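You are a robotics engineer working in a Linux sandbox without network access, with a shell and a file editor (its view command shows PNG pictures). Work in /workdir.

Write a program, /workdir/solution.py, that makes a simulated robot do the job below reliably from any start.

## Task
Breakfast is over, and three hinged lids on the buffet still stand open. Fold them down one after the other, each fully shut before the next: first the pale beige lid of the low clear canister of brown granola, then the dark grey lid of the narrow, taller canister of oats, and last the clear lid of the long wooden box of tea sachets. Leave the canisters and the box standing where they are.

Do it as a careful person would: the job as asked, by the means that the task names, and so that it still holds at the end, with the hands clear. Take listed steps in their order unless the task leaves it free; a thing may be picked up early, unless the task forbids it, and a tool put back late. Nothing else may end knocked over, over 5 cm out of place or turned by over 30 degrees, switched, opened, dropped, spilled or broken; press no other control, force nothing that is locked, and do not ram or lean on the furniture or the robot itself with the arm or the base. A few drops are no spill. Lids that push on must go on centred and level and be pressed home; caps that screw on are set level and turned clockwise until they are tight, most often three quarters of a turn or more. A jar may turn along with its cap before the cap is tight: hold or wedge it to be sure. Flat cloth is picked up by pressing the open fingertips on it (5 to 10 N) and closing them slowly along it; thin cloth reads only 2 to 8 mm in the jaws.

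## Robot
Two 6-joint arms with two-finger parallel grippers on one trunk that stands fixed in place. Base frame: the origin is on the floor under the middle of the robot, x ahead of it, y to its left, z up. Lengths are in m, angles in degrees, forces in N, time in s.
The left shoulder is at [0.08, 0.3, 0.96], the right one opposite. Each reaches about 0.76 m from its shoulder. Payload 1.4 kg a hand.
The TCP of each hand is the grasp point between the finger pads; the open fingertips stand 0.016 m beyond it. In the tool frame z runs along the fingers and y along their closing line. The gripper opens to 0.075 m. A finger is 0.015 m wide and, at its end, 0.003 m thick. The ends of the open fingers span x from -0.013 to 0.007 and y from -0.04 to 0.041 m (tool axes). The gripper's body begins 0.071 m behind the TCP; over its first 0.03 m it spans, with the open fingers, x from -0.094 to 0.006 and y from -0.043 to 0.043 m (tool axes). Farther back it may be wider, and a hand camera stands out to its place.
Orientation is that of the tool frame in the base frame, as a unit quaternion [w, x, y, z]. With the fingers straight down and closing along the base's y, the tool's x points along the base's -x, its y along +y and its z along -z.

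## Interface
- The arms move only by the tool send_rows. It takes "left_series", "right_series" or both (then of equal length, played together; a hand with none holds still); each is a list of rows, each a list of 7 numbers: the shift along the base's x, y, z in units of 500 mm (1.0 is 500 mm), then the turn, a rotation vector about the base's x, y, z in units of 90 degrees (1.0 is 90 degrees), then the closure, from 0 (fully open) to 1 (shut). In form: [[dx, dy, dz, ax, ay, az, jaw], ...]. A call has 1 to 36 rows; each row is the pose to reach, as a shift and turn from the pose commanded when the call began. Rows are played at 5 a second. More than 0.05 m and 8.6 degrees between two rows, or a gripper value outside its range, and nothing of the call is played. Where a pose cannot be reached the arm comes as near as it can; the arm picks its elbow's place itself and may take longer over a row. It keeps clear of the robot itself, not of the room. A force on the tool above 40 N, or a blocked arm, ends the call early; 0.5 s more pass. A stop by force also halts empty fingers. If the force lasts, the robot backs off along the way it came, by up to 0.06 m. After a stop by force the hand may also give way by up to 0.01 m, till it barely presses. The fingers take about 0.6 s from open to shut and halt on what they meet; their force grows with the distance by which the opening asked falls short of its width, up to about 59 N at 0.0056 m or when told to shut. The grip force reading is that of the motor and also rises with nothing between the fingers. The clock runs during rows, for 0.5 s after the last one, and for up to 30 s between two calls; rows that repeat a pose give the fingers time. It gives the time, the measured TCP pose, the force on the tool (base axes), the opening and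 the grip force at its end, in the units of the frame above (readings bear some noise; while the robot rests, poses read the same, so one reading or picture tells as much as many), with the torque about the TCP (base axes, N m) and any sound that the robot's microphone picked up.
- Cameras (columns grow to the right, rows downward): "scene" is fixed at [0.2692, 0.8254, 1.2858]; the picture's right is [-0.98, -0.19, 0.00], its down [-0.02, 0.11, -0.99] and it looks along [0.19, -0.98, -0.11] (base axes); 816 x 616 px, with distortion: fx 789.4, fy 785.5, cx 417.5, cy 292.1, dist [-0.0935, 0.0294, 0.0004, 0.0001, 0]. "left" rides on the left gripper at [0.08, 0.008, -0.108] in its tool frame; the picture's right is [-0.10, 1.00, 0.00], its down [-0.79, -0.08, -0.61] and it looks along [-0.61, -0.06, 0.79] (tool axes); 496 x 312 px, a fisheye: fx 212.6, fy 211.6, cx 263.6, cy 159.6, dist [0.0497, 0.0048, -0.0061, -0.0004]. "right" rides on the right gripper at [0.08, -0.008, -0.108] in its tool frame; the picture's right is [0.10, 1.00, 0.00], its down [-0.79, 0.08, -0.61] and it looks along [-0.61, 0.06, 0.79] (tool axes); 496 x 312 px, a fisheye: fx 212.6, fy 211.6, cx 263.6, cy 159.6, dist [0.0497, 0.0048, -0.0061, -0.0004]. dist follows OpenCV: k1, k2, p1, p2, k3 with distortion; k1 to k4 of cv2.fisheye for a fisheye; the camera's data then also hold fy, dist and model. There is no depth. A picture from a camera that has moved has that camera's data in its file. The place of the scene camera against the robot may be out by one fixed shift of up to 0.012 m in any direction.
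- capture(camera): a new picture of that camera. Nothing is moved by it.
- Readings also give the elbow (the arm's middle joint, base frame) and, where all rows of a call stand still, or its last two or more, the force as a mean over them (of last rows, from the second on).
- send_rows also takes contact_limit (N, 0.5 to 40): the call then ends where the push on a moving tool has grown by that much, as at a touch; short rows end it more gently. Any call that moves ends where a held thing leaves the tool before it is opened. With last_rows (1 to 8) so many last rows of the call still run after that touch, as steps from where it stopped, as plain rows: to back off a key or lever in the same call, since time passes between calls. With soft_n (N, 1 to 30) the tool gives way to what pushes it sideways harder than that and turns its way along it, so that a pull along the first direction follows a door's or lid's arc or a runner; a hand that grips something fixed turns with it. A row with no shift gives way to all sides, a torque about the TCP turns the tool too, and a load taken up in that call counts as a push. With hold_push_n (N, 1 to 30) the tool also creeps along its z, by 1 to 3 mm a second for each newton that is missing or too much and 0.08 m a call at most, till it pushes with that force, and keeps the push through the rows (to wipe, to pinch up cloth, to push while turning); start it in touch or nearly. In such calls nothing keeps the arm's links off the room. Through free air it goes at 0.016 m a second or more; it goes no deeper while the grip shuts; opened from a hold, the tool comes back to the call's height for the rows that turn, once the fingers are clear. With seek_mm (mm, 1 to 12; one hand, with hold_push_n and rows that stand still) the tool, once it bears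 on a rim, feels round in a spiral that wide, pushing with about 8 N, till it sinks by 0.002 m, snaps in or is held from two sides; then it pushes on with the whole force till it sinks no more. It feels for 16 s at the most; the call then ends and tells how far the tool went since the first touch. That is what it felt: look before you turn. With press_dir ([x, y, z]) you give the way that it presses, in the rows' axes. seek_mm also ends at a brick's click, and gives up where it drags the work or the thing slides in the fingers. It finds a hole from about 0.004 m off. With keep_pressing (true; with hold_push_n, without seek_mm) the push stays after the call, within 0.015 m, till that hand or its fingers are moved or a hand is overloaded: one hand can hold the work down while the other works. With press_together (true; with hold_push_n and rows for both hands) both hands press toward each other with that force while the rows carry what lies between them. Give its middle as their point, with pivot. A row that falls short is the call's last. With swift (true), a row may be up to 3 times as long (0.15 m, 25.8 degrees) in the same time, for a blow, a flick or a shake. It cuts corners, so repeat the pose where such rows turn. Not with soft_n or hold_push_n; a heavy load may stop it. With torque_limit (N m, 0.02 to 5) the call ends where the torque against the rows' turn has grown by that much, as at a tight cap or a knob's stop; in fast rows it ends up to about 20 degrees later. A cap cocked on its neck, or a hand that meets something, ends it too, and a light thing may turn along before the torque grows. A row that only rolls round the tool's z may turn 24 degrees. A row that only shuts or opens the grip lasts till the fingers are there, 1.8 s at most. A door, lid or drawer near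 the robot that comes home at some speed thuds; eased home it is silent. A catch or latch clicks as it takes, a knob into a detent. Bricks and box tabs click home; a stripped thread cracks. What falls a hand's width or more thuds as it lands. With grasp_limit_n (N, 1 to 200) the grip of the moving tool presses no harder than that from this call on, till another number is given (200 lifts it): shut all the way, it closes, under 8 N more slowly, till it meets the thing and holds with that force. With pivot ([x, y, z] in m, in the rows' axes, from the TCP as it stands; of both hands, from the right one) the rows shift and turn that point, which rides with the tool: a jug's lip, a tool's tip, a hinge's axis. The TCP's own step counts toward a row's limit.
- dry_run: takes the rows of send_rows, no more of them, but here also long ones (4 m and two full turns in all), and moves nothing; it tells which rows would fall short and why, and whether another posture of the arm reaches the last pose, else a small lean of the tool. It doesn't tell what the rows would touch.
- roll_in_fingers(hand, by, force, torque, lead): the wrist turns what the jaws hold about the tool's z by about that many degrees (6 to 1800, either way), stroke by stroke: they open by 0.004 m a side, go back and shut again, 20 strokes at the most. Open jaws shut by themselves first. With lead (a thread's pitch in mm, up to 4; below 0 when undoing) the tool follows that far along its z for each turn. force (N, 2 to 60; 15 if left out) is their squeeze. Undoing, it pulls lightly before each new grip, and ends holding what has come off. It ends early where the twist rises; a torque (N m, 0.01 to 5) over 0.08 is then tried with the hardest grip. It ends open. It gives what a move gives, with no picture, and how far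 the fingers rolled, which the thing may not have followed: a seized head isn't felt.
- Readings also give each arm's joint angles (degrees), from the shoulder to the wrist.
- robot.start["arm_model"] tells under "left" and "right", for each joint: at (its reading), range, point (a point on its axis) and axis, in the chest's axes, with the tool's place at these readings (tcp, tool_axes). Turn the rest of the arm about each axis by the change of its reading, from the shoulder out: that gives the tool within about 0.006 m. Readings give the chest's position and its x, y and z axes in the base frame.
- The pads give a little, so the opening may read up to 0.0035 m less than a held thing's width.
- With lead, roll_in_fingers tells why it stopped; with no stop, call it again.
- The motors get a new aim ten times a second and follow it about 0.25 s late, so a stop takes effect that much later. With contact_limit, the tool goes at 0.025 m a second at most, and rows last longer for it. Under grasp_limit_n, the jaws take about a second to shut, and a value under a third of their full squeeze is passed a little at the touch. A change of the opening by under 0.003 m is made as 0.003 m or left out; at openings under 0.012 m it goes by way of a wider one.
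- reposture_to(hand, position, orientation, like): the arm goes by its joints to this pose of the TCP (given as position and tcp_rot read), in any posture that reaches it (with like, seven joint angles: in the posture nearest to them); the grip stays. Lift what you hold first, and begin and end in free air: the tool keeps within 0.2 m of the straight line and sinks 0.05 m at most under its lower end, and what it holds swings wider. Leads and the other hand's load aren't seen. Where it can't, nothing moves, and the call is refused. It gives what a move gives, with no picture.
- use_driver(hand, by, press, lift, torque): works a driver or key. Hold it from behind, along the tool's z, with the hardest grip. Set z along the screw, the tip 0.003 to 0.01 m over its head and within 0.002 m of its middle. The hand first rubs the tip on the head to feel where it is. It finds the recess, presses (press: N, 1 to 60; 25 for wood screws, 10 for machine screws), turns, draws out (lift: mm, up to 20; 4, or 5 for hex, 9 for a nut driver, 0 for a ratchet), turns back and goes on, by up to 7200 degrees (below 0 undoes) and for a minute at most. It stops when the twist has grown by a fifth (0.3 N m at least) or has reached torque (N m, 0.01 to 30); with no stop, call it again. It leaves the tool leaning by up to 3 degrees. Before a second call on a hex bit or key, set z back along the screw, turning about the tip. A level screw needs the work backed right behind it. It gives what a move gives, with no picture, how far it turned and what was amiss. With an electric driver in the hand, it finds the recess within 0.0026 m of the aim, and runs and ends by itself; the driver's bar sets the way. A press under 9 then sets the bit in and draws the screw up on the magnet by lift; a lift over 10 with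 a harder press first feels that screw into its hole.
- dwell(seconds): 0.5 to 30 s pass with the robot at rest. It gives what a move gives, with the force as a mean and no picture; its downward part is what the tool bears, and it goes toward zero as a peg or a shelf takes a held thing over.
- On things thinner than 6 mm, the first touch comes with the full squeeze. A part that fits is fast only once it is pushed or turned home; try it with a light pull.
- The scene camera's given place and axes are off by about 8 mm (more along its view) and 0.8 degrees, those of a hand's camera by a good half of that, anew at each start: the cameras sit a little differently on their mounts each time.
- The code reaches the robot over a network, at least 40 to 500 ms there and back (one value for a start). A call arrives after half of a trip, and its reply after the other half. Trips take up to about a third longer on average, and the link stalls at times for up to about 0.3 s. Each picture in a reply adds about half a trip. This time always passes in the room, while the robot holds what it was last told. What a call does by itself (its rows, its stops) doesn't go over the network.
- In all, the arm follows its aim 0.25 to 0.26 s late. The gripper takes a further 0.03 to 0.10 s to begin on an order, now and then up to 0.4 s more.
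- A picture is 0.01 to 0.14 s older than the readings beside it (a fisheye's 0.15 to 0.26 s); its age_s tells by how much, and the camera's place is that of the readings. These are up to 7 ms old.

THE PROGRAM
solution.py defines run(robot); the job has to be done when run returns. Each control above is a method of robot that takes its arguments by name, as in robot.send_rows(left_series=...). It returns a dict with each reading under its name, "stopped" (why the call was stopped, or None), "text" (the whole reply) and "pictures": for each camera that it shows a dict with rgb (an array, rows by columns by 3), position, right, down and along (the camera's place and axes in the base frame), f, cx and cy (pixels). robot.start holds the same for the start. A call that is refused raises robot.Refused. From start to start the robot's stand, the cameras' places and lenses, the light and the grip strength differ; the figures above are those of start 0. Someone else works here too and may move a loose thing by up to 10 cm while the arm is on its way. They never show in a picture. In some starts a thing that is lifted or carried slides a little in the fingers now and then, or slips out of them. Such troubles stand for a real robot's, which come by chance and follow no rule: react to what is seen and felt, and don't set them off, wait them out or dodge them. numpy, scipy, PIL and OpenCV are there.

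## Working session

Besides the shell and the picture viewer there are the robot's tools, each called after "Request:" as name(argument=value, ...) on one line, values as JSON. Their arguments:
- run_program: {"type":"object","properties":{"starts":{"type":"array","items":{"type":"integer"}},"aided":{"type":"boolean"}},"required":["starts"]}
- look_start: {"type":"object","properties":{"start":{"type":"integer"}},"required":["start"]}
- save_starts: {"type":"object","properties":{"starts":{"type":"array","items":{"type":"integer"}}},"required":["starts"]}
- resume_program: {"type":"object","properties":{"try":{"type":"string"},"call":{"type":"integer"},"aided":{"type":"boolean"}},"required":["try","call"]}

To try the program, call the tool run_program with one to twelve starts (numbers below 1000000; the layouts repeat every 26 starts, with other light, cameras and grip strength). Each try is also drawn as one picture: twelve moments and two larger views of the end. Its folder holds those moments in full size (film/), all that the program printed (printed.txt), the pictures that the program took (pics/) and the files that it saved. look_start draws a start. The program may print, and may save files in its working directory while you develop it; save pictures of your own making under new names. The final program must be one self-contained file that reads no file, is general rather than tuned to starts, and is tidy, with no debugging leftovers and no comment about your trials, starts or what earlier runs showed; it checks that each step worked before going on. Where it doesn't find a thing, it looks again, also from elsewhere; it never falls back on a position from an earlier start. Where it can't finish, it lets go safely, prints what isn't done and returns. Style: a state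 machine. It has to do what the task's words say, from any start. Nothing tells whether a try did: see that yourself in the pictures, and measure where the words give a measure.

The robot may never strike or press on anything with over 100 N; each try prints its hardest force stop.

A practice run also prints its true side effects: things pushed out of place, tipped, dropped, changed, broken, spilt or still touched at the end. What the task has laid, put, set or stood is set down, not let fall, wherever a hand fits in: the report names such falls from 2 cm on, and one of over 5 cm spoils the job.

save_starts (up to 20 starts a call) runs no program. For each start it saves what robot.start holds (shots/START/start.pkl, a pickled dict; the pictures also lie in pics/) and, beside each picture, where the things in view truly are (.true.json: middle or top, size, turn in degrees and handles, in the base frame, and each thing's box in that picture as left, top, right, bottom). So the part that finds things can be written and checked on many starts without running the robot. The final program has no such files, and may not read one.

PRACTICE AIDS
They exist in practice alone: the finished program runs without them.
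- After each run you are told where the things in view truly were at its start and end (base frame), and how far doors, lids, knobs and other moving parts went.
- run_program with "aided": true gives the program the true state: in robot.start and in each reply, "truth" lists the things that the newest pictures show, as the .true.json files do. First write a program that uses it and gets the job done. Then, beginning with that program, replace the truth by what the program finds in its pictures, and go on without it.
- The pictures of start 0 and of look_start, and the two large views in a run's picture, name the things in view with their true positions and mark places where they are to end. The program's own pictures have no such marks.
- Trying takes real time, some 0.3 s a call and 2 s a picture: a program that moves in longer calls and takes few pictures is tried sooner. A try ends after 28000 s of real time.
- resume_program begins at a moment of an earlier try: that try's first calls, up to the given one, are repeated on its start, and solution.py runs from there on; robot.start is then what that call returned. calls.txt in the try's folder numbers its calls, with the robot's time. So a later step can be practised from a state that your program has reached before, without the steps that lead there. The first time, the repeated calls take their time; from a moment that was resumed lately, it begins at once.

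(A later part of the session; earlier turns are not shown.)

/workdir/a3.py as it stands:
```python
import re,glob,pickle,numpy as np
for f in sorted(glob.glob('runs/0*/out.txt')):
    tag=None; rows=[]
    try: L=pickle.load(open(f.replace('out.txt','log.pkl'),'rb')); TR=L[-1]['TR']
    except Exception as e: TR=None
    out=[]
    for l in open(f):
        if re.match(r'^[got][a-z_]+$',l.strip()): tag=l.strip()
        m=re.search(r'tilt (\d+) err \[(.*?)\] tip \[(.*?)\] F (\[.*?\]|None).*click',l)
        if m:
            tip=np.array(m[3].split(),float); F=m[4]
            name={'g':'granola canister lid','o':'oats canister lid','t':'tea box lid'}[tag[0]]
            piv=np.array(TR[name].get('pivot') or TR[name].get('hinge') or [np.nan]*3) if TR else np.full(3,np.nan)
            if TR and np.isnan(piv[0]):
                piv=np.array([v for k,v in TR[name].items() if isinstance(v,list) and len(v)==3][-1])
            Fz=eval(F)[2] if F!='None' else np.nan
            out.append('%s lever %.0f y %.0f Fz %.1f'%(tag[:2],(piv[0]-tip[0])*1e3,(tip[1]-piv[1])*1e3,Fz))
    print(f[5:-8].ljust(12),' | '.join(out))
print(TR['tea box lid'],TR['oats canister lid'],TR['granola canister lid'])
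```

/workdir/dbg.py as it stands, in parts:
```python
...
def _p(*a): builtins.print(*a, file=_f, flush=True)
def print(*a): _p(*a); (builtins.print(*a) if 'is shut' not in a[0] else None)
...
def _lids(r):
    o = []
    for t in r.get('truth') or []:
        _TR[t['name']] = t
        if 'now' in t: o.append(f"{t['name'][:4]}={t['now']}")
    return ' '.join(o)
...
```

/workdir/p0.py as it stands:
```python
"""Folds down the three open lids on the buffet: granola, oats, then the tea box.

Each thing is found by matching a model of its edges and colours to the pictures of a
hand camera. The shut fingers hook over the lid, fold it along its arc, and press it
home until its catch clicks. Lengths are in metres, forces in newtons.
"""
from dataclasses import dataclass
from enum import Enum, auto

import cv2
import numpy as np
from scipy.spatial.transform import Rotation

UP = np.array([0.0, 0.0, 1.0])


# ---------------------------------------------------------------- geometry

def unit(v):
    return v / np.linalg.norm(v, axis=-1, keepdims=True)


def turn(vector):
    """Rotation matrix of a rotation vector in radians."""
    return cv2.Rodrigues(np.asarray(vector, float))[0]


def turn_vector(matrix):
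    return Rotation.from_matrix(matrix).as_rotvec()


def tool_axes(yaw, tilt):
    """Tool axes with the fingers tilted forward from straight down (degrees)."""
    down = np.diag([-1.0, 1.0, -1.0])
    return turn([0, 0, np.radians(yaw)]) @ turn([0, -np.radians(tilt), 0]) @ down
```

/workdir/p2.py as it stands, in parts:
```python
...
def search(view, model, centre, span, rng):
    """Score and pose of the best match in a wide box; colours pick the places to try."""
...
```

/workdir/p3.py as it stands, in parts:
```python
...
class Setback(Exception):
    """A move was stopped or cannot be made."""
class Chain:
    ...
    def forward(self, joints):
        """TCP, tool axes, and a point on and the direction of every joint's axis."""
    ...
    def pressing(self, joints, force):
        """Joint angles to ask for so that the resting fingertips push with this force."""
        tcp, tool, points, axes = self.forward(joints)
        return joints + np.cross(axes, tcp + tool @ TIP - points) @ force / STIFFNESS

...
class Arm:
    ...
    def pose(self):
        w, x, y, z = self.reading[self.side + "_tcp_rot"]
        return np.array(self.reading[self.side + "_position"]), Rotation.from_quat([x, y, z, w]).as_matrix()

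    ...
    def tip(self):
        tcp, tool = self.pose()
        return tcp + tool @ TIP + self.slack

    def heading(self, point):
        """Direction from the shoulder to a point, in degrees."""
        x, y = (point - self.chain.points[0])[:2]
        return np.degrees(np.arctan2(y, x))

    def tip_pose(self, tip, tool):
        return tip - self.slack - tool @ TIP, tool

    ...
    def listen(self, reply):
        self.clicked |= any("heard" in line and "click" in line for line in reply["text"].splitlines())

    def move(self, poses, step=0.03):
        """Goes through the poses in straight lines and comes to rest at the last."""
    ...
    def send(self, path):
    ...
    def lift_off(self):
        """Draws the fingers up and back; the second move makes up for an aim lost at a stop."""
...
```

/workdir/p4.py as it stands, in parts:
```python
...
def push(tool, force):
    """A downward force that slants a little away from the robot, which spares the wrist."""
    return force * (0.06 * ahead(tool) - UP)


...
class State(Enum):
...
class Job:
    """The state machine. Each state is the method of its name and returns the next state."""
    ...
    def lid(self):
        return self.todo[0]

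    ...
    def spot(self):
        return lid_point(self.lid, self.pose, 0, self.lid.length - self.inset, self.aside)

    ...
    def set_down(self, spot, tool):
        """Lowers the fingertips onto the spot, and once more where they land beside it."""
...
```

Request:
run_program(starts=[1,21,2,4,5,6], aided=true)

```text
start 1: the program ran to its end; ended at 227 s after 101 calls; force stops 0; side effects: none; picture: runs/013_start1/film.png
truly, at the start (base frame, m): granola canister lid middle [0.595, 0.08, 1.051], turned to 95.0 degrees (shut 0.0, open 150.0); oats canister lid middle [0.625, -0.06, 1.165], turned to 70.0 degrees (shut 0.0, open 150.0); tea box lid middle [0.742, 0.075, 1.022], turned to 65.0 degrees (shut 0.0, open 100.0); napkin wad middle [0.484, -0.194, 0.983], turned -90.0 degrees; napkin holder middle [0.484, -0.168, 0.97], turned -90.0 degrees; napkin wad middle [0.484, -0.177, 0.98], turned -90.0 degrees; napkin wad middle [0.484, -0.159, 0.977], turned -90.0 degrees; napkin wad middle [0.484, -0.142, 0.974], turned -90.0 degrees; pineapple slice middle [0.559, 0.356, 0.913], turned -93.0 degrees; pineapple slice middle [0.564, 0.346, 0.932], turned 95.0 degrees; pineapple slice middle [0.553, 0.446, 0.951], turned -89.0 degrees; pineapple slice middle [0.555, 0.457, 0.913], turned -88.0 degrees; granola canister middle [0.51, 0.08, 0.938], turned -90.0 degrees; serving board middle [0.603, -0.359, 0.92], turned -90.0 degrees; pineapple slice middle [0.56, 0.458, 0.932], turned -85.0 degrees; pineapple slice middle [0.613, 0.345, 0.913], turned -92.0 degrees
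truly, at the end (base frame, m): granola canister lid middle [0.508, 0.08, 0.981], turned to -0.0 degrees (shut 0.0, open 150.0); oats canister lid middle [0.578, -0.06, 1.107], turned to -0.0 degrees (shut 0.0, open 150.0); tea box lid middle [0.715, 0.075, 0.98], turned to -0.0 degrees (shut 0.0, open 100.0); napkin wad middle [0.484, -0.194, 0.983], turned -90.0 degrees; napkin wad middle [0.484, -0.177, 0.98], turned -90.0 degrees; napkin wad middle [0.484, -0.159, 0.977], turned -90.0 degrees; napkin wad middle [0.484, -0.142, 0.974], turned -90.0 degrees; napkin holder middle [0.484, -0.168, 0.97], turned -90.0 degrees; granola canister middle [0.51, 0.08, 0.938], turned -90.0 degrees; oats canister middle [0.58, -0.06, 1.001], turned -90.0 degrees; pineapple slice middle [0.564, 0.346, 0.932], turned 95.0 degrees; sugar sachet middle [0.629, -0.149, 0.972], turned -89.0 degrees; pineapple slice middle [0.559, 0.356, 0.913], turned -93.0 degrees; sugar sachet middle [0.629, -0.149, 0.967], turned -90.0 degrees; sugar sachet middle [0.629, -0.149, 0.962], turned -89.0 degrees; pineapple slice middle [0.553, 0.446, 0.951], turned -89.0 degrees
truly, parts that move: granola canister lid turns from 0 (shut) to 150 (open) degrees: 95 at the start, -0 to 95 on the way, -0 at the end; oats canister lid turns from 0 (shut) to 150 (open) degrees: 70 at the start, -0 to 70 on the way, -0 at the end; tea box lid turns from 0 (shut) to 100 (open) degrees: 65 at the start, -0 to 65 on the way, -0 at the end
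EDGE est-true x 4 tilt 50 17:1/-1 10:2/-1 6:2/-0 2:2/-0 1:2/-0 -6:1/-9 -10:-3/-29 False
RA 
FI 137 IN 125 AP 85 85 FO CH 34 77 PR CH 36 87 WI 
FI 89 IN 87 AP 76 75 FO CH 27 84 PR CH 26 83 WI 
FI 63 IN 95 AP 71 71 FO CH 76 86 CH 80 88 PR CH 74 88 WI

start 21: the program ran to its end; ended at 192 s after 93 calls; force stops 0; side effects: none; picture: runs/013_start21/film.png
truly, at the start (base frame, m): granola canister lid middle [0.545, 0.13, 1.051], turned to 95.0 degrees (shut 0.0, open 150.0); oats canister lid middle [0.575, -0.01, 1.165], turned to 70.0 degrees (shut 0.0, open 150.0); tea box lid middle [0.692, 0.125, 1.022], turned to 65.0 degrees (shut 0.0, open 100.0); napkin wad middle [0.434, -0.144, 0.983], turned -90.0 degrees; pineapple slice middle [0.509, 0.406, 0.913], turned -93.0 degrees; napkin holder middle [0.434, -0.118, 0.97], turned -90.0 degrees; pineapple slice middle [0.514, 0.396, 0.932], turned 95.0 degrees; napkin wad middle [0.434, -0.127, 0.98], turned -90.0 degrees; granola canister middle [0.46, 0.13, 0.938], turned -90.0 degrees; napkin wad middle [0.434, -0.109, 0.977], turned -90.0 degrees; serving board middle [0.553, -0.309, 0.92], turned -90.0 degrees; napkin wad middle [0.434, -0.092, 0.974], turned -90.0 degrees; cheese slice middle [0.399, -0.541, 0.924], turned 40.0 degrees; cheese slice middle [0.397, -0.543, 0.915], turned -38.0 degrees; cheese slice middle [0.41, -0.546, 0.912], turned -64.0 degrees; pineapple slice middle [0.563, 0.395, 0.913], turned -92.0 degrees
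truly, at the end (base frame, m): granola canister lid middle [0.458, 0.13, 0.981], turned to -0.0 degrees (shut 0.0, open 150.0); oats canister lid middle [0.527, -0.01, 1.107], turned to -0.0 degrees (shut 0.0, open 150.0); tea box lid middle [0.665, 0.125, 0.98], turned to -0.0 degrees (shut 0.0, open 100.0); napkin wad middle [0.434, -0.144, 0.983], turned -90.0 degrees; napkin wad middle [0.434, -0.127, 0.98], turned -90.0 degrees; napkin wad middle [0.434, -0.109, 0.977], turned -90.0 degrees; napkin wad middle [0.434, -0.092, 0.974], turned -90.0 degrees; granola canister middle [0.46, 0.13, 0.938], turned -90.0 degrees; napkin holder middle [0.434, -0.118, 0.97], turned -90.0 degrees; pineapple slice middle [0.514, 0.396, 0.932], turned 95.0 degrees; pineapple slice middle [0.561, 0.393, 0.951], turned -90.0 degrees; pineapple slice middle [0.509, 0.406, 0.913], turned -93.0 degrees; oats canister middle [0.53, -0.01, 1.001], turned -90.0 degrees; sugar sachet middle [0.579, -0.099, 0.972], turned -89.0 degrees; serving board middle [0.553, -0.309, 0.92], turned -90.0 degrees; sugar sachet middle [0.579, -0.099, 0.967], turned -90.0 degrees
truly, parts that move: granola canister lid turns from 0 (shut) to 150 (open) degrees: 95 at the start, -0 to 95 on the way, -0 at the end; oats canister lid turns from 0 (shut) to 150 (open) degrees: 70 at the start, -0 to 70 on the way, -0 at the end; tea box lid turns from 0 (shut) to 100 (open) degrees: 65 at the start, -0 to 65 on the way, -0 at the end
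EDGE est-true x 6 tilt 44 16:6/5 11:6/4 7:6/4 4:6/4 -4:4/-5 -7:2/-24 False
RA 
FI 129 IN 118 AP 69 69 FO CH 36 75 PR CH 42 82 WI 
FI 89 IN 87 AP 63 63 FO CH 33 88 PR CH 28 84 WI 
FI 70 IN 99 AP 72 72 FO CH 88 102 CH 86 101 PR CH 84 102 WI

start 2: the program ran to its end; ended at 213 s after 98 calls; force stops 0; side effects: none; picture: runs/013_start2/film.png
truly, at the start (base frame, m): granola canister lid middle [0.545, 0.13, 1.051], turned to 95.0 degrees (shut 0.0, open 150.0); oats canister lid middle [0.575, -0.01, 1.165], turned to 70.0 degrees (shut 0.0, open 150.0); tea box lid middle [0.692, 0.125, 1.022], turned to 65.0 degrees (shut 0.0, open 100.0); napkin wad middle [0.434, -0.144, 0.983], turned -90.0 degrees; napkin holder middle [0.434, -0.118, 0.97], turned -90.0 degrees; granola canister middle [0.46, 0.13, 0.938], turned -90.0 degrees; pineapple slice middle [0.509, 0.406, 0.913], turned -93.0 degrees; napkin wad middle [0.434, -0.127, 0.98], turned -90.0 degrees; pineapple slice middle [0.514, 0.396, 0.932], turned 95.0 degrees; napkin wad middle [0.434, -0.109, 0.977], turned -90.0 degrees; serving board middle [0.553, -0.309, 0.92], turned -90.0 degrees; napkin wad middle [0.434, -0.092, 0.974], turned -90.0 degrees; cheese slice middle [0.399, -0.541, 0.924], turned 40.0 degrees; cheese slice middle [0.397, -0.543, 0.915], turned -38.0 degrees; cheese slice middle [0.41, -0.546, 0.912], turned -64.0 degrees; cheese slice middle [0.411, -0.55, 0.921], turned 14.0 degrees
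truly, at the end (base frame, m): granola canister lid middle [0.458, 0.13, 0.981], turned to -0.0 degrees (shut 0.0, open 150.0); oats canister lid middle [0.528, -0.01, 1.107], turned to -0.0 degrees (shut 0.0, open 150.0); tea box lid middle [0.664, 0.125, 0.98], turned to -0.0 degrees (shut 0.0, open 100.0); napkin wad middle [0.434, -0.144, 0.983], turned -90.0 degrees; napkin wad middle [0.434, -0.127, 0.98], turned -90.0 degrees; napkin wad middle [0.434, -0.109, 0.977], turned -90.0 degrees; napkin wad middle [0.434, -0.092, 0.974], turned -90.0 degrees; napkin holder middle [0.434, -0.118, 0.97], turned -90.0 degrees; granola canister middle [0.46, 0.13, 0.938], turned -90.0 degrees; oats canister middle [0.53, -0.01, 1.001], turned -90.0 degrees; serving board middle [0.553, -0.309, 0.92], turned -90.0 degrees; sugar sachet middle [0.579, -0.099, 0.972], turned -89.0 degrees; sugar sachet middle [0.579, -0.099, 0.967], turned -90.0 degrees; pineapple slice middle [0.514, 0.396, 0.932], turned 95.0 degrees; cream cheese tub lid middle [0.518, -0.486, 0.981], turned -75.0 degrees; pineapple slice middle [0.561, 0.393, 0.951], turned -90.0 degrees
truly, parts that move: granola canister lid turns from 0 (shut) to 150 (open) degrees: 95 at the start, 0 to 95 on the way, -0 at the end; oats canister lid turns from 0 (shut) to 150 (open) degrees: 70 at the start, -0 to 70 on the way, -0 at the end; tea box lid turns from 0 (shut) to 100 (open) degrees: 65 at the start, -0 to 65 on the way, -0 at the end
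EDGE est-true x 8 tilt 40 14:5/3 10:5/3 6:5/3 6:5/4 0:5/3 -5:5/0 -10:1/-14 False
RA 
FI 137 IN 125 AP 80 80 FO CH 35 80 PR CH 35 85 WI 
FI 106 IN 90 AP 66 66 FO CH 31 82 PR CH 28 81 WI 
FI 71 IN 94 AP 69 69 FO CH 86 101 CH 88 100 PR CH 83 99 WI

start 4: the program ran to its end; ended at 234 s after 93 calls; force stops 0; side effects: none; picture: runs/013_start4/film.png
truly, at the start (base frame, m): granola canister lid middle [0.595, 0.08, 1.051], turned to 95.0 degrees (shut 0.0, open 150.0); oats canister lid middle [0.625, -0.06, 1.165], turned to 70.0 degrees (shut 0.0, open 150.0); tea box lid middle [0.742, 0.075, 1.022], turned to 65.0 degrees (shut 0.0, open 100.0); napkin wad middle [0.484, -0.194, 0.983], turned -90.0 degrees; napkin holder middle [0.484, -0.168, 0.97], turned -90.0 degrees; napkin wad middle [0.484, -0.177, 0.98], turned -90.0 degrees; napkin wad middle [0.484, -0.159, 0.977], turned -90.0 degrees; napkin wad middle [0.484, -0.142, 0.974], turned -90.0 degrees; pineapple slice middle [0.559, 0.356, 0.913], turned -93.0 degrees; pineapple slice middle [0.564, 0.346, 0.932], turned 95.0 degrees; pineapple slice middle [0.553, 0.446, 0.951], turned -89.0 degrees; pineapple slice middle [0.555, 0.457, 0.913], turned -88.0 degrees; granola canister middle [0.51, 0.08, 0.938], turned -90.0 degrees; pineapple slice middle [0.56, 0.458, 0.932], turned -85.0 degrees; serving board middle [0.603, -0.359, 0.92], turned -90.0 degrees; pineapple slice middle [0.613, 0.345, 0.913], turned -92.0 degrees
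truly, at the end (base frame, m): granola canister lid middle [0.508, 0.08, 0.981], turned to -0.0 degrees (shut 0.0, open 150.0); oats canister lid middle [0.578, -0.06, 1.107], turned to -0.0 degrees (shut 0.0, open 150.0); tea box lid middle [0.715, 0.075, 0.98], turned to -0.0 degrees (shut 0.0, open 100.0); napkin wad middle [0.484, -0.194, 0.983], turned -90.0 degrees; napkin wad middle [0.484, -0.177, 0.98], turned -90.0 degrees; napkin wad middle [0.484, -0.159, 0.977], turned -90.0 degrees; napkin wad middle [0.484, -0.142, 0.974], turned -90.0 degrees; napkin holder middle [0.484, -0.168, 0.97], turned -90.0 degrees; granola canister middle [0.51, 0.08, 0.938], turned -90.0 degrees; oats canister middle [0.58, -0.06, 1.001], turned -90.0 degrees; pineapple slice middle [0.564, 0.346, 0.932], turned 95.0 degrees; sugar sachet middle [0.629, -0.149, 0.972], turned -89.0 degrees; sugar sachet middle [0.629, -0.149, 0.967], turned -90.0 degrees; sugar sachet middle [0.629, -0.149, 0.962], turned -89.0 degrees; pineapple slice middle [0.559, 0.356, 0.913], turned -93.0 degrees
truly, parts that move: granola canister lid turns from 0 (shut) to 150 (open) degrees: 95 at the start, -0 to 95 on the way, -0 at the end; oats canister lid turns from 0 (shut) to 150 (open) degrees: 70 at the start, -0 to 70 on the way, -0 at the end; tea box lid turns from 0 (shut) to 100 (open) degrees: 65 at the start, -0 to 65 on the way, -0 at the end
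EDGE est-true x 12 tilt 50 17:-3/-5 10:-2/-4 9:-2/-4 0:-2/-4 1:-1/-3 -4:-3/-14 -10:-9/-43 False
RA 
FI 134 IN 122 AP 87 87 FO CH 36 67 PR CH 36 73 WI 
FI 90 IN 88 AP 77 77 FO CH 25 82 PR CH 27 83 WI 
FI 64 IN 94 AP 74 74 FO CH 75 85 CH 77 87 PR CH 77 88 WI

start 5: the program ran to its end; ended at 202 s after 80 calls; force stops 0; side effects: none; picture: runs/013_start5/film.png
truly, at the start (base frame, m): granola canister lid middle [0.545, 0.13, 1.051], turned to 95.0 degrees (shut 0.0, open 150.0); oats canister lid middle [0.575, -0.01, 1.165], turned to 70.0 degrees (shut 0.0, open 150.0); tea box lid middle [0.692, 0.125, 1.022], turned to 65.0 degrees (shut 0.0, open 100.0); napkin wad middle [0.434, -0.144, 0.983], turned -90.0 degrees; napkin holder middle [0.434, -0.118, 0.97], turned -90.0 degrees; granola canister middle [0.46, 0.13, 0.938], turned -90.0 degrees; napkin wad middle [0.434, -0.127, 0.98], turned -90.0 degrees; pineapple slice middle [0.509, 0.406, 0.913], turned -93.0 degrees; pineapple slice middle [0.514, 0.396, 0.932], turned 95.0 degrees; napkin wad middle [0.434, -0.109, 0.977], turned -90.0 degrees; serving board middle [0.553, -0.309, 0.92], turned -90.0 degrees; napkin wad middle [0.434, -0.092, 0.974], turned -90.0 degrees; cheese slice middle [0.399, -0.541, 0.924], turned 40.0 degrees; cheese slice middle [0.397, -0.543, 0.915], turned -38.0 degrees; cheese slice middle [0.41, -0.546, 0.912], turned -64.0 degrees; cheese slice middle [0.411, -0.55, 0.921], turned 14.0 degrees
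truly, at the end (base frame, m): granola canister lid middle [0.458, 0.13, 0.981], turned to -0.0 degrees (shut 0.0, open 150.0); oats canister lid middle [0.528, -0.01, 1.107], turned to -0.0 degrees (shut 0.0, open 150.0); tea box lid middle [0.664, 0.125, 0.98], turned to -0.0 degrees (shut 0.0, open 100.0); napkin wad middle [0.434, -0.144, 0.983], turned -90.0 degrees; napkin wad middle [0.434, -0.127, 0.98], turned -90.0 degrees; napkin wad middle [0.434, -0.109, 0.977], turned -90.0 degrees; napkin wad middle [0.434, -0.092, 0.974], turned -90.0 degrees; napkin holder middle [0.434, -0.118, 0.97], turned -90.0 degrees; granola canister middle [0.46, 0.13, 0.938], turned -90.0 degrees; serving board middle [0.553, -0.309, 0.92], turned -90.0 degrees; oats canister middle [0.53, -0.01, 1.001], turned -90.0 degrees; sugar sachet middle [0.579, -0.099, 0.972], turned -89.0 degrees; sugar sachet middle [0.579, -0.099, 0.967], turned -90.0 degrees; pineapple slice middle [0.514, 0.396, 0.932], turned 95.0 degrees; sugar sachet middle [0.579, -0.099, 0.962], turned -89.0 degrees; sugar sachet middle [0.579, -0.099, 0.957], turned -89.0 degrees
truly, parts that move: granola canister lid turns from 0 (shut) to 150 (open) degrees: 95 at the start, -0 to 95 on the way, -0 at the end; oats canister lid turns from 0 (shut) to 150 (open) degrees: 70 at the start, -0 to 70 on the way, -0 at the end; tea box lid turns from 0 (shut) to 100 (open) degrees: 65 at the start, -0 to 65 on the way, -0 at the end
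EDGE est-true x -8 tilt 40 16:3/1 13:4/2 8:4/2 2:1/-6 -1:-2/-28 False
RA 
FI 139 IN 127 AP 77 77 FO CH 33 77 PR CH 36 84 WI 
FI 92 IN 79 AP 65 65 FO CH 45 82 PR CH 28 79 WI 
FI 67 IN 94 AP 70 70 FO CH 86 100 CH 87 100 PR CH 83 98 WI

start 6: the program ran to its end; ended at 199 s after 97 calls; force stops 0; side effects: none; picture: runs/013_start6/film.png
truly, at the start (base frame, m): granola canister lid middle [0.545, 0.18, 1.051], turned to 95.0 degrees (shut 0.0, open 150.0); oats canister lid middle [0.575, 0.04, 1.165], turned to 70.0 degrees (shut 0.0, open 150.0); tea box lid middle [0.692, 0.175, 1.022], turned to 65.0 degrees (shut 0.0, open 100.0); granola canister middle [0.46, 0.18, 0.938], turned -90.0 degrees; cheese slice middle [0.397, -0.493, 0.915], turned -38.0 degrees; cheese slice middle [0.399, -0.491, 0.924], turned 40.0 degrees; cheese slice middle [0.41, -0.496, 0.912], turned -64.0 degrees; cheese slice middle [0.411, -0.5, 0.921], turned 14.0 degrees; cheese slice middle [0.399, -0.511, 0.927], turned 66.0 degrees; cheese slice middle [0.401, -0.513, 0.918], turned -12.0 degrees; cheese slice middle [0.403, -0.513, 0.909], turned -90.0 degrees; cheese platter middle [0.458, -0.496, 0.908], turned -90.0 degrees; serving board middle [0.553, -0.259, 0.92], turned -90.0 degrees; pineapple slice middle [0.509, 0.456, 0.913], turned -93.0 degrees; pineapple slice middle [0.514, 0.446, 0.932], turned 95.0 degrees; cream cheese tub middle [0.518, -0.436, 0.943], turned -75.0 degrees
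truly, at the end (base frame, m): granola canister lid middle [0.458, 0.18, 0.981], turned to -0.0 degrees (shut 0.0, open 150.0); oats canister lid middle [0.527, 0.04, 1.107], turned to -0.0 degrees (shut 0.0, open 150.0); tea box lid middle [0.664, 0.175, 0.98], turned to -0.0 degrees (shut 0.0, open 100.0); napkin wad middle [0.434, -0.094, 0.983], turned -90.0 degrees; napkin wad middle [0.434, -0.077, 0.98], turned -90.0 degrees; napkin wad middle [0.434, -0.059, 0.977], turned -90.0 degrees; granola canister middle [0.46, 0.18, 0.938], turned -90.0 degrees; napkin wad middle [0.434, -0.042, 0.974], turned -90.0 degrees; napkin holder middle [0.434, -0.068, 0.97], turned -90.0 degrees; oats canister middle [0.53, 0.04, 1.001], turned -90.0 degrees; cream cheese tub lid middle [0.518, -0.436, 0.981], turned -75.0 degrees; serving board middle [0.553, -0.259, 0.92], turned -90.0 degrees; cheese slice middle [0.399, -0.491, 0.924], turned 40.0 degrees; pineapple slice middle [0.514, 0.446, 0.932], turned 95.0 degrees; cheese slice middle [0.397, -0.493, 0.915], turned -38.0 degrees; cheese slice middle [0.399, -0.511, 0.927], turned 66.0 degrees
truly, parts that move: granola canister lid turns from 0 (shut) to 150 (open) degrees: 95 at the start, 0 to 95 on the way, -0 at the end; oats canister lid turns from 0 (shut) to 150 (open) degrees: 70 at the start, -0 to 70 on the way, -0 at the end; tea box lid turns from 0 (shut) to 100 (open) degrees: 65 at the start, -0 to 65 on the way, -0 at the end
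EDGE est-true x 2 tilt 40 15:4/3 12:5/3 8:5/3 3:5/3 -1:4/3 -6:2/-3 -10:-1/-26 False
RA 
FI 133 IN 125 AP 78 78 FO CH 34 72 PR CH 37 86 WI 
FI 89 IN 95 AP 68 68 FO CH 37 91 PR CH 30 88 WI 
FI 70 IN 94 AP 69 69 FO CH 85 101 CH 86 100 PR CH 83 103 WI
```

```bash
cd /workdir && python3 a3.py | grep ^013
```

```text
013_start1   gp lever 126 y -2 Fz 5.0 | op lever 110 y -5 Fz 7.4 | tp lever 64 y 115 Fz 14.4
013_start2   gp lever 126 y 5 Fz 5.0 | op lever 118 y -9 Fz 8.9 | tp lever 66 y 121 Fz 14.4
013_start21  gp lever 134 y -2 Fz 9.9 | op lever 107 y -7 Fz 7.0 | tp lever 71 y 117 Fz 16.2
013_start4   gp lever 122 y 3 Fz 12.3 | op lever 99 y -3 Fz 4.6 | tp lever 63 y 118 Fz 6.8
013_start5   gp lever 132 y -1 Fz 5.9 | op lever 113 y 5 Fz 2.7 | tp lever 82 y 109 Fz 5.5
013_start6   gp lever 125 y 4 Fz 4.6 | op lever 102 y -7 Fz 7.0 | tp lever 65 y 118 Fz 21.4
```

```bash
cd /workdir && cat > a4.py <<'EOF'
import re,glob,sys,numpy as np
# nominal force at the click for every press
for d in sys.argv[1:]:
  for f in sorted(glob.glob('runs/%s*/out.txt'%d)):
    blocks=re.split(r'\n(?=[got][a-z_]+\n)',open(f).read()); out=[]
    for b in blocks:
        L=b.split('\n')
        if L[0][1:] not in ('press','fold') or 'EDGE' in b: continue
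        R=[l for l in L if ' cmd ' in l]
        if L[0][1:]=='fold':
            if 'click' in b: out.append(L[0][0]+':fold')
            continue
        t=[int(re.search(r'tilt (\d+)',l)[1]) for l in R]
        k0=next((i for i in range(len(t)) if t[i]!=t[0]),len(t))
        k=[i for i,l in enumerate(R) if 'click' in l]
        Fz=[(eval(re.search(r' F (\[.*?\]|None)',l)[1]) or [0,0,0])[2] for l in R]
        out.append('%s(t%d) %s F%.0f'%(L[0][0],t[0],4+2*(k[0]-k0) if k else 'NO', max(Fz[k0:k[0]+1] or [0]) if k else max(Fz)))
    print(f[5:-8].ljust(15),' | '.join(out))
EOF
python3 a4.py 010 012 013; awk '/^tpress/{n++} n==2' runs/013_start6/out.txt | cut -c1-170 | sed 's/gran=-\?0.0 oats=-\?0.0//' | head -20
```

```text
010_start1      g(t28) 8 F6 | o(t62) 10 F8 | t(t62) 22 F19
010_start21     g(t24) 14 F11 | o(t56) 12 F11 | t(t52) 22 F20
010_start3      g(t20) 8 F4 | o(t66) 12 F11 | t(t50) 8 F7
012_start1      g(t26) 8 F5 | o(t54) 10 F7 | t(t58) 22 F19
012_start2      g(t20) 6 F2 | o(t52) 8 F7 | t(t46) NO F22 | t(t44) 28 F20
012_start21     g(t22) 14 F11 | o(t50) 12 F10 | t(t48) 24 F20
013_start1      g(t26) 8 F5 | o(t54) 10 F9 | t(t56) 16 F14
013_start2      g(t18) 6 F5 | o(t52) 8 F9 | t(t44) 18 F14
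013_start21     g(t20) 14 F10 | o(t50) 10 F7 | t(t48) 18 F16
013_start4      g(t26) 14 F12 | o(t54) 8 F5 | t(t56) 8 F7
013_start5      g(t20) 10 F6 | o(t56) 6 F6 | t(t44) 8 F6
013_start6      g(t18) 8 F6 | o(t54) 8 F7 | t(t44) 24 F21
```

```bash
cd /workdir && cat > deep.py <<'EOF'
# how hard can a single deep call, or a hold_push call, press?
_press = Job.do_press
def _dp(self):
    if self.lid.name != 'tea box' or getattr(self, 'probed', 0): return _press(self)
    self.probed = 1; arm = self.arm
    for mode, inset in (('hold', 0.060), ('deep', 0.060), ('deep', 0.052), ('hold', 0.046), ('deep', 0.044), ('deep', 0.036), ('hold', 0.034), ('deep', 0.028)):
        self.inset = inset; spot = self.spot()
        tool = tool_axes(arm.heading(spot), 56)
        arm.move([arm.tip_pose(spot + UP * 0.025, tool)])
        self.set_down(spot, tool)
        touch, joints = arm.aim, arm.joints(); t0 = arm.tip()
        offset = arm.pose()[0] - arm.chain.forward(joints)[0]
        def at(f):
            tcp, axes = arm.chain.forward(arm.chain.pressing(joints, push(tool, f)))[:2]
            return tcp + offset, axes
        try:
            arm.move([at(f) for f in (6, 12, 18, 21)], step=0.03)
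            if mode == 'deep':
                arm.send([at(f) for f in (25, 29, 33, 37, 37, 33, 29, 25, 21, 21)])
            else:
                r = arm.reading = arm.robot.send_rows(left_series=[[0, 0, 0, 0, 0, 0, 1]] * 20, hold_push_n=30, press_dir=[0, 0, -1]); arm.listen(r)
                _p(r['text']); _lids(r)
                if r['stopped']: arm.aim = arm.pose(); raise Setback(r['stopped'])
            print('DEEP', mode, inset, 'ok', arm.reading.get('left_mean force'), arm.clicked, ((arm.tip() - t0) * 1e3).round())
            arm.move([touch], step=0.03)
        except Setback as e:
            print('DEEP', mode, inset, str(e)[:90], arm.reading.get('left_mean force'), arm.reading['left_force'], arm.clicked, ((arm.tip() - t0) * 1e3).round())
        arm.lift_off()
        if arm.clicked: break
    self.inset = 0.012
    return State.CHECK
Job.do_press = _dp
EOF
cat p0.py p1.py p2.py p3.py p4.py dbg.py deep.py > solution.py
```

```text
(no output)
```

Request:
run_program(starts=[6], aided=true)

```text
start 6: the program ran to its end; ended at 162 s after 73 calls; force stops 0; side effects: tea mint tipped; tea mint tipped; tea mint tipped; tea mint tipped; tea berry tipped; tea berry tipped; picture: runs/014_start6/film.png
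truly, at the start (base frame, m): granola canister lid middle [0.545, 0.18, 1.051], turned to 95.0 degrees (shut 0.0, open 150.0); oats canister lid middle [0.575, 0.04, 1.165], turned to 70.0 degrees (shut 0.0, open 150.0); tea box lid middle [0.692, 0.175, 1.022], turned to 65.0 degrees (shut 0.0, open 100.0); granola canister middle [0.46, 0.18, 0.938], turned -90.0 degrees; cheese slice middle [0.397, -0.493, 0.915], turned -38.0 degrees; cheese slice middle [0.399, -0.491, 0.924], turned 40.0 degrees; cheese slice middle [0.41, -0.496, 0.912], turned -64.0 degrees; cheese slice middle [0.411, -0.5, 0.921], turned 14.0 degrees; cheese slice middle [0.399, -0.511, 0.927], turned 66.0 degrees; cheese slice middle [0.401, -0.513, 0.918], turned -12.0 degrees; cheese slice middle [0.403, -0.513, 0.909], turned -90.0 degrees; cheese platter middle [0.458, -0.496, 0.908], turned -90.0 degrees; serving board middle [0.553, -0.259, 0.92], turned -90.0 degrees; pineapple slice middle [0.509, 0.456, 0.913], turned -93.0 degrees; pineapple slice middle [0.514, 0.446, 0.932], turned 95.0 degrees; cream cheese tub middle [0.518, -0.436, 0.943], turned -75.0 degrees
truly, at the end (base frame, m): granola canister lid middle [0.458, 0.18, 0.981], turned to -0.0 degrees (shut 0.0, open 150.0); oats canister lid middle [0.528, 0.04, 1.107], turned to -0.0 degrees (shut 0.0, open 150.0); tea box lid middle [0.665, 0.175, 0.98], turned to -0.0 degrees (shut 0.0, open 100.0); napkin wad middle [0.434, -0.094, 0.983], turned -90.0 degrees; napkin wad middle [0.434, -0.077, 0.98], turned -90.0 degrees; napkin wad middle [0.434, -0.059, 0.977], turned -90.0 degrees; napkin wad middle [0.434, -0.042, 0.974], turned -90.0 degrees; granola canister middle [0.46, 0.18, 0.938], turned -90.0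 degrees; napkin holder middle [0.434, -0.068, 0.97], turned -90.0 degrees; oats canister middle [0.53, 0.04, 1.001], turned -90.0 degrees; cream cheese tub lid middle [0.518, -0.436, 0.981], turned -75.0 degrees; serving board middle [0.553, -0.259, 0.92], turned -90.0 degrees; cheese slice middle [0.399, -0.491, 0.924], turned 40.0 degrees; cheese slice middle [0.397, -0.493, 0.915], turned -38.0 degrees; cheese slice middle [0.399, -0.511, 0.927], turned 66.0 degrees; cheese slice middle [0.411, -0.5, 0.921], turned 14.0 degrees
truly, parts that move: granola canister lid turns from 0 (shut) to 150 (open) degrees: 95 at the start, -0 to 95 on the way, -0 at the end; oats canister lid turns from 0 (shut) to 150 (open) degrees: 70 at the start, -0 to 70 on the way, -0 at the end; tea box lid turns from 0 (shut) to 100 (open) degrees: 65 at the start, -0 to 65 on the way, -0 at the end
DEEP hold 0.06 stopped in row 20 (left hand): the arm was blocked (hand on something outside); the comman [1.04, 0.08, 22.18] [-12.4, 0.1, -0.1] False [ 53.   1. -10.]
DEEP deep 0.06 a move ended early (stopped in row 6 (left hand): the arm was blocked (hand on something o None [-11.5, 1.1, 0.8] False [-6.  3. -3.]
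DEEP deep 0.052 a move ended early (stopped in row 6 (left hand): the arm was blocked (hand on something o None [-9.2, 1.0, 1.3] True [-8.  3. -8.]
RA 
FI 135 IN 125 AP 80 80 FO CH 36 76 PR CH 34 87 WI 
FI 88 IN 93 AP 66 66 FO CH 35 90 PR CH 31 91 WI 
FI 69 IN 92 AP 70 70 FO CH 85 101 CH 66 86 WI
```

```bash
cd /workdir && python3 - <<'EOF'
s=open('deep.py').read()
s=s.replace("(('hold', 0.060), ('deep', 0.060), ('deep', 0.052), ('hold', 0.046), ('deep', 0.044), ('deep', 0.036), ('hold', 0.034), ('deep', 0.028))",
 "((27, 0.056), (32, 0.056), (27, 0.047), (32, 0.047), (27, 0.040), (32, 0.040), (27, 0.032), (32, 0.032))")
s=s.replace("if mode == 'deep':\n                arm.send([at(f) for f in (25, 29, 33, 37, 37, 33, 29, 25, 21, 21)])",
 "if mode:\n                arm.send([at(f) for f in ((24, 28, 28, 24, 21, 21) if mode == 27 else (25, 29, 33, 29, 25, 21, 21))])")
s=s.replace("        arm.lift_off()\n","        arm.lift_off(); _p('TEA', _TR.get('tea box'))\n")
open('deep.py','w').write(s)
EOF
cat p0.py p1.py p2.py p3.py p4.py dbg.py deep.py > solution.py; sed -n '/^tpress/,$p' runs/014_start6/out.txt | grep -v '^left\|^right\|^chest' | cut -c1-200 | head -24
```

```text
(no output)
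```

Request:
run_program(starts=[6], aided=true)

```text
start 6: the program ran to its end; ended at 160 s after 74 calls; force stops 0; side effects: none; picture: runs/015_start6/film.png
truly, at the start (base frame, m): granola canister lid middle [0.545, 0.18, 1.051], turned to 95.0 degrees (shut 0.0, open 150.0); oats canister lid middle [0.575, 0.04, 1.165], turned to 70.0 degrees (shut 0.0, open 150.0); tea box lid middle [0.692, 0.175, 1.022], turned to 65.0 degrees (shut 0.0, open 100.0); granola canister middle [0.46, 0.18, 0.938], turned -90.0 degrees; cheese slice middle [0.397, -0.493, 0.915], turned -38.0 degrees; cheese slice middle [0.399, -0.491, 0.924], turned 40.0 degrees; cheese slice middle [0.41, -0.496, 0.912], turned -64.0 degrees; cheese slice middle [0.411, -0.5, 0.921], turned 14.0 degrees; cheese slice middle [0.399, -0.511, 0.927], turned 66.0 degrees; cheese slice middle [0.401, -0.513, 0.918], turned -12.0 degrees; cheese slice middle [0.403, -0.513, 0.909], turned -90.0 degrees; cheese platter middle [0.458, -0.496, 0.908], turned -90.0 degrees; serving board middle [0.553, -0.259, 0.92], turned -90.0 degrees; pineapple slice middle [0.509, 0.456, 0.913], turned -93.0 degrees; pineapple slice middle [0.514, 0.446, 0.932], turned 95.0 degrees; cream cheese tub middle [0.518, -0.436, 0.943], turned -75.0 degrees
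truly, at the end (base frame, m): granola canister lid middle [0.458, 0.18, 0.981], turned to -0.0 degrees (shut 0.0, open 150.0); oats canister lid middle [0.527, 0.04, 1.107], turned to -0.0 degrees (shut 0.0, open 150.0); tea box lid middle [0.664, 0.175, 0.98], turned to -0.0 degrees (shut 0.0, open 100.0); napkin wad middle [0.434, -0.094, 0.983], turned -90.0 degrees; napkin wad middle [0.434, -0.077, 0.98], turned -90.0 degrees; napkin wad middle [0.434, -0.059, 0.977], turned -90.0 degrees; granola canister middle [0.46, 0.18, 0.938], turned -90.0 degrees; napkin wad middle [0.434, -0.042, 0.974], turned -90.0 degrees; napkin holder middle [0.434, -0.068, 0.97], turned -90.0 degrees; oats canister middle [0.53, 0.04, 1.001], turned -90.0 degrees; cream cheese tub lid middle [0.518, -0.436, 0.981], turned -75.0 degrees; serving board middle [0.553, -0.259, 0.92], turned -90.0 degrees; cheese slice middle [0.399, -0.491, 0.924], turned 40.0 degrees; cheese slice middle [0.397, -0.493, 0.915], turned -38.0 degrees; pineapple slice middle [0.514, 0.446, 0.932], turned 95.0 degrees; cheese slice middle [0.399, -0.511, 0.927], turned 66.0 degrees
truly, parts that move: granola canister lid turns from 0 (shut) to 150 (open) degrees: 95 at the start, -0 to 95 on the way, -0 at the end; oats canister lid turns from 0 (shut) to 150 (open) degrees: 70 at the start, -0 to 70 on the way, -0 at the end; tea box lid turns from 0 (shut) to 100 (open) degrees: 65 at the start, -0 to 65 on the way, -0 at the end
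DEEP 27 0.056 ok None False [ -2.   2. -13.]
DEEP 32 0.056 ok None False [-11.   3. -15.]
DEEP 27 0.047 ok None False [-15.   2. -19.]
RA 
FI 135 IN 124 AP 75 75 FO CH 35 74 PR CH 38 85 WI 
FI 88 IN 96 AP 68 67 FO CH 37 91 PR CH 30 89 WI 
FI 72 IN 93 AP 71 71 FO CH 88 102 CH 81 104 WI
```

```bash
cd /workdir && sed -n '/^tpress/,$p' runs/015_start6/out.txt | cut -c1-190 | sed 's/gran=-\?0.0 oats=-\?0.0//' | head -50; echo; sed -n '/^tpress/,$p' runs/014_start6/out.txt | grep ' cmd \|DEEP' | cut -c1-150 | head -30
```

```text
(no output)
```

```bash
cd /workdir && awk '/^tcheck/{n++} n>=1' runs/015_start6/out.txt | cut -c1-190 | sed 's/gran=-\?0.0 oats=-\?0.0//' | grep -v '^TEA' | head -44; echo; awk '/^tcheck/{n++} n>=1' runs/014_start6/out.txt | grep ' cmd \|DEEP' | cut -c1-150 | head -24
```

```text
tcheck
    l t 112.2 cmd [0.611 0.295 1.07 ] tilt 46 err [ 2. -1. -4.] tip [0.62  0.294 1.046] F [2.19, -0.64, -0.25] None []  tea =2.6
    lean [1.6 1.2 0. ] slack [-1.  1. -3.]
     track 0.88 [ 0.717  0.174  0.973 -2.291 83.247] shift [ 4. -5. -6.]
     track 1.02 [ 0.714  0.179  0.977 -2.196  2.414] shift [ 0.  0. -2.]
    l t 116.0 cmd [0.675 0.292 1.024] tilt 56 err [-1.  0.  8.] tip [0.682 0.293 1.014] F [-2.72, -0.05, 1.44] None []  tea =2.6
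    l t 117.8 cmd [0.675 0.292 0.995] tilt 56 err [3. 0. 8.] tip [0.686 0.293 0.985] F [3.9, 0.21, 2.4] None []  tea =2.6
    l t 120.2 cmd [0.564 0.294 0.832] tilt 20 err [109.   0. 157.] tip [0.681 0.295 0.972] F [0.06, -0.08, 18.91] None []  tea =2.2
    l t 122.1 cmd [0.564 0.294 0.832] tilt 20 err [112.   0. 157.] tip [0.685 0.295 0.971] F None None []  tea =2.2
DEEP 27 0.056 ok None False [ -2.   2. -13.]
    l t 124.4 cmd [0.675 0.292 0.995] tilt 56 err [2. 1. 8.] tip [0.685 0.293 0.985] F [-5.19, 0.05, -0.62] None []  tea =2.6
    l t 126.0 cmd [0.651 0.293 1.069] tilt 57 err [ 3.  1. -9.] tip [0.663 0.294 1.042] F [-1.03, 0.37, -3.01] None []  tea =2.6
    l t 127.2 cmd [0.651 0.293 1.069] tilt 57 err [ 0. -0.  2.] tip [0.661 0.293 1.054] F [5.59, -0.13, 0.98] None []  tea =2.6
    l t 128.5 cmd [0.675 0.292 1.024] tilt 56 err [-5.  0. 14.] tip [0.679 0.293 1.02 ] F [-6.81, -0.15, -1.68] None []  tea =2.6
    l t 130.3 cmd [0.675 0.292 0.995] tilt 56 err [-4. -0. 10.] tip [0.68  0.292 0.987] F [3.12, 0.14, 1.97] None []  tea =2.6
    l t 132.7 cmd [0.559 0.293 0.838] tilt 20 err [101.  -0. 153.] tip [0.668 0.294 0.973] F [2.54, -0.05, 17.99] None []  tea =2.0
    l t 134.6 cmd [0.559 0.293 0.838] tilt 20 err [102.   1. 153.] tip [0.669 0.295 0.972] F None None []  tea =2.0
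DEEP 32 0.056 ok None False [-11.   3. -15.]
    l t 137.0 cmd [0.675 0.292 0.995] tilt 56 err [-4.  0.  9.] tip [0.679 0.293 0.986] F [-7.96, -0.07, -2.69] None []  tea =2.6
    l t 138.6 cmd [0.645 0.292 1.071] tilt 56 err [-0. -0.  0.] tip [0.654 0.293 1.053] F [0.3, 0.19, -2.26] None []  tea =2.6
    l t 139.7 cmd [0.645 0.292 1.071] tilt 56 err [-0. -0.  0.] tip [0.654 0.293 1.053] F [-0.02, 0.15, -2.33] None []  tea =2.6
    l t 141.1 cmd [0.666 0.292 1.024] tilt 56 err [-4. -1. 19.] tip [0.671 0.292 1.026] F [0.01, -0.03, 2.5] None []  tea =2.6
    l t 142.8 cmd [0.666 0.292 0.995] tilt 56 err [-3. -0. 14.] tip [0.672 0.293 0.991] F [1.55, 0.18, 2.49] None []  tea =2.6
    l t 145.2 cmd [0.551 0.294 0.843] tilt 20 err [ 99.  -0. 148.] tip [0.658 0.294 0.973] F [1.71, 0.06, 17.29] None []  tea =1.9
    l t 147.0 cmd [0.551 0.294 0.843] tilt 20 err [ 98.   0. 147.] tip [0.656 0.295 0.972] F None None []  tea =1.1
DEEP 27 0.047 ok None False [-15.   2. -19.]
    l t 149.3 cmd [0.666 0.292 0.995] tilt 56 err [-5.  0.  8.] tip [0.669 0.294 0.985] F [-8.58, 0.09, -2.37] None ['heard: click']  tea =-0.0
    l t 150.9 cmd [0.635 0.293 1.07 ] tilt 56 err [-1. -1.  1.] tip [0.643 0.293 1.053] F [-1.16, 0.08, -2.39] None []  tea =-0.0
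    l t 152.1 cmd [0.635 0.293 1.07 ] tilt 56 err [-1. -0.  1.] tip [0.644 0.294 1.053] F [-0.68, 0.3, -1.78] None []  tea =-0.0
tcheck
    l t 153.7 cmd [0.603 0.294 1.068] tilt 44 err [-3.  0. 11.] tip [0.606 0.295 1.059] F [-4.32, -0.36, -2.69] None []  tea =-0.0
    lean [1.7 1.1 0. ] slack [-1.  1. -3.]
     track 0.81 [ 0.717  0.173  0.972 -2.483 78.941] shift [ 3. -6. -5.]
     track 1.04 [ 0.714  0.178  0.976 -2.198 -0.195] shift [ 0. -1. -1.]
twithdraw
    l t 159.6 cmd [0.28 0.23 1.22] tilt 52 err [1. 0. 6.] tip [0.288 0.229 1.208] F [0.23, 1.51, -2.95] None []  tea =-0.0
The lid of the tea box is shut.
SUM RA FI 135 IN 124 AP 75 75 FO CH 35 74 PR CH 38 85 WI FI 88 IN 96 AP 68 67 FO CH 37 91 PR CH 30 89 WI FI 72 IN 93 AP 71 71 FO CH 88 102 CH 81 104 WI

    l t 114.9 cmd [0.608 0.296 1.07 ] tilt 46 err [ 1. -1. -3.] tip [0.616 0.295 1.046] F [7.56, -0.54, 4.84] None [] gran=-0.0 oats=-0.0 tea =5.4
    l t 119.3 cmd [0.679 0.289 1.023] tilt 56 err [-1.  1.  5.] tip [0.687 0.291 1.01 ] F [-1.69, 0.27, 0.34] None [] gran=-0.0 oats=-0.0 tea =5.4
    l t 121.2 cmd [0.679 0.289 0.994] tilt 56 err [6. 1. 8.] tip [0.694 0.291 0.985] F [8.81, 0.17, 3.33] None [] gran=-0.0 oats=-0.0 tea =2.6
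    l t 123.6 cmd [0.673 0.287 0.994] tilt 56 err [6. 1. 8.] tip [0.688 0.289 0.985] F [7.93, 0.21, 3.47] None [] gran=-0.0 oats=-0.0 tea =2.6
    l t 126.2 cmd [0.564 0.29  0.829] tilt 21 err [111.   0. 160.] tip [0.684 0.291 0.971] F [-1.86, 0.02, 18.28] None [] gran=-0.0 oats=-0.0 tea =2.2
DEEP hold 0.06 stopped in row 20 (left hand): the arm was blocked (hand on something outside); the comman [1.04, 0.08, 22.18] [-12.4, 0.1, -0.1] False
    l t 132.6 cmd [0.7   0.29  1.049] tilt 73 err [ -1.   0. -22.] tip [0.71  0.291 1.011] F [5.23, 0.04, 0.19] None [] gran=-0.0 oats=-0.0 tea =2.6
    l t 133.8 cmd [0.7   0.29  1.049] tilt 73 err [-3. -0. -4.] tip [0.709 0.29  1.03 ] F [8.31, -0.19, 2.04] None [] gran=-0.0 oats=-0.0 tea =2.6
    l t 135.3 cmd [0.679 0.289 1.023] tilt 56 err [-5.  1. 11.] tip [0.683 0.291 1.016] F [-3.89, 0.58, -1.21] None [] gran=-0.0 oats=-0.0 tea =2.6
    l t 137.3 cmd [0.679 0.289 0.994] tilt 56 err [-3.  1.  9.] tip [0.685 0.291 0.985] F [4.59, -0.1, 2.78] None [] gran=-0.0 oats=-0.0 tea =2.6
    l t 139.7 cmd [0.564 0.292 0.834] tilt 20 err [104.  -0. 156.] tip [0.676 0.293 0.972] F [-0.11, 0.6, 17.66] None [] gran=-0.0 oats=-0.0 tea =2.1
    l t 141.3 cmd [0.564 0.292 0.834] tilt 20 err [107.   1. 165.] tip [0.679 0.294 0.982] F None stopped in row 6 (left hand): the arm was blocked (h
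DEEP deep 0.06 a move ended early (stopped in row 6 (left hand): the arm was blocked (hand on something o None [-11.5, 1.1, 0.8] False [-6.  3. -3.]
    l t 142.9 cmd [0.645 0.293 1.066] tilt 57 err [ -5.   0. -34.] tip [0.647 0.294 1.013] F [0.22, -0.42, -2.57] None [] gran=-0.0 oats=-0.0 tea =2.6
    l t 144.2 cmd [0.645 0.293 1.066] tilt 57 err [-1.  0.  1.] tip [0.653 0.294 1.049] F [3.43, -0.01, 0.71] None [] gran=-0.0 oats=-0.0 tea =2.6
    l t 145.6 cmd [0.671 0.289 1.023] tilt 56 err [-4.  0. 15.] tip [0.676 0.291 1.02 ] F [-8.41, 0.28, -3.09] None [] gran=-0.0 oats=-0.0 tea =2.6
    l t 147.6 cmd [0.671 0.289 0.994] tilt 56 err [-2.  1. 13.] tip [0.678 0.291 0.989] F [3.73, 0.07, 1.74] None [] gran=-0.0 oats=-0.0 tea =2.6
    l t 149.9 cmd [0.557 0.292 0.839] tilt 20 err [ 98.  -0. 152.] tip [0.663 0.293 0.973] F [1.6, -0.08, 17.63] None [] gran=-0.0 oats=-0.0 tea =2.0
    l t 151.7 cmd [0.557 0.292 0.839] tilt 20 err [104.   1. 160.] tip [0.67  0.294 0.981] F None stopped in row 6 (left hand): the arm was blocked (h
DEEP deep 0.052 a move ended early (stopped in row 6 (left hand): the arm was blocked (hand on something o None [-9.2, 1.0, 1.3] True [-8.  3. -8.]
    l t 153.2 cmd [0.636 0.293 1.066] tilt 56 err [-12.   1. -32.] tip [0.631 0.295 1.015] F [-1.68, 0.02, -3.06] None [] gran=-0.0 oats=-0.0 tea =-0.
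    l t 154.6 cmd [0.636 0.293 1.066] tilt 56 err [-2.  0. -1.] tip [0.643 0.294 1.047] F [2.6, 0.07, -0.48] None [] gran=-0.0 oats=-0.0 tea =-0.0
    l t 156.0 cmd [0.603 0.291 1.067] tilt 44 err [-1.  0. 18.] tip [0.608 0.292 1.065] F [-5.61, 0.02, -2.76] None [] gran=-0.0 oats=-0.0 tea =-0.0
    l t 162.0 cmd [0.28 0.23 1.22] tilt 52 err [ 1. -2. 10.] tip [0.289 0.226 1.212] F [0.43, 1.84, -1.88] None [] gran=-0.0 oats=-0.0 tea =-0.0
```

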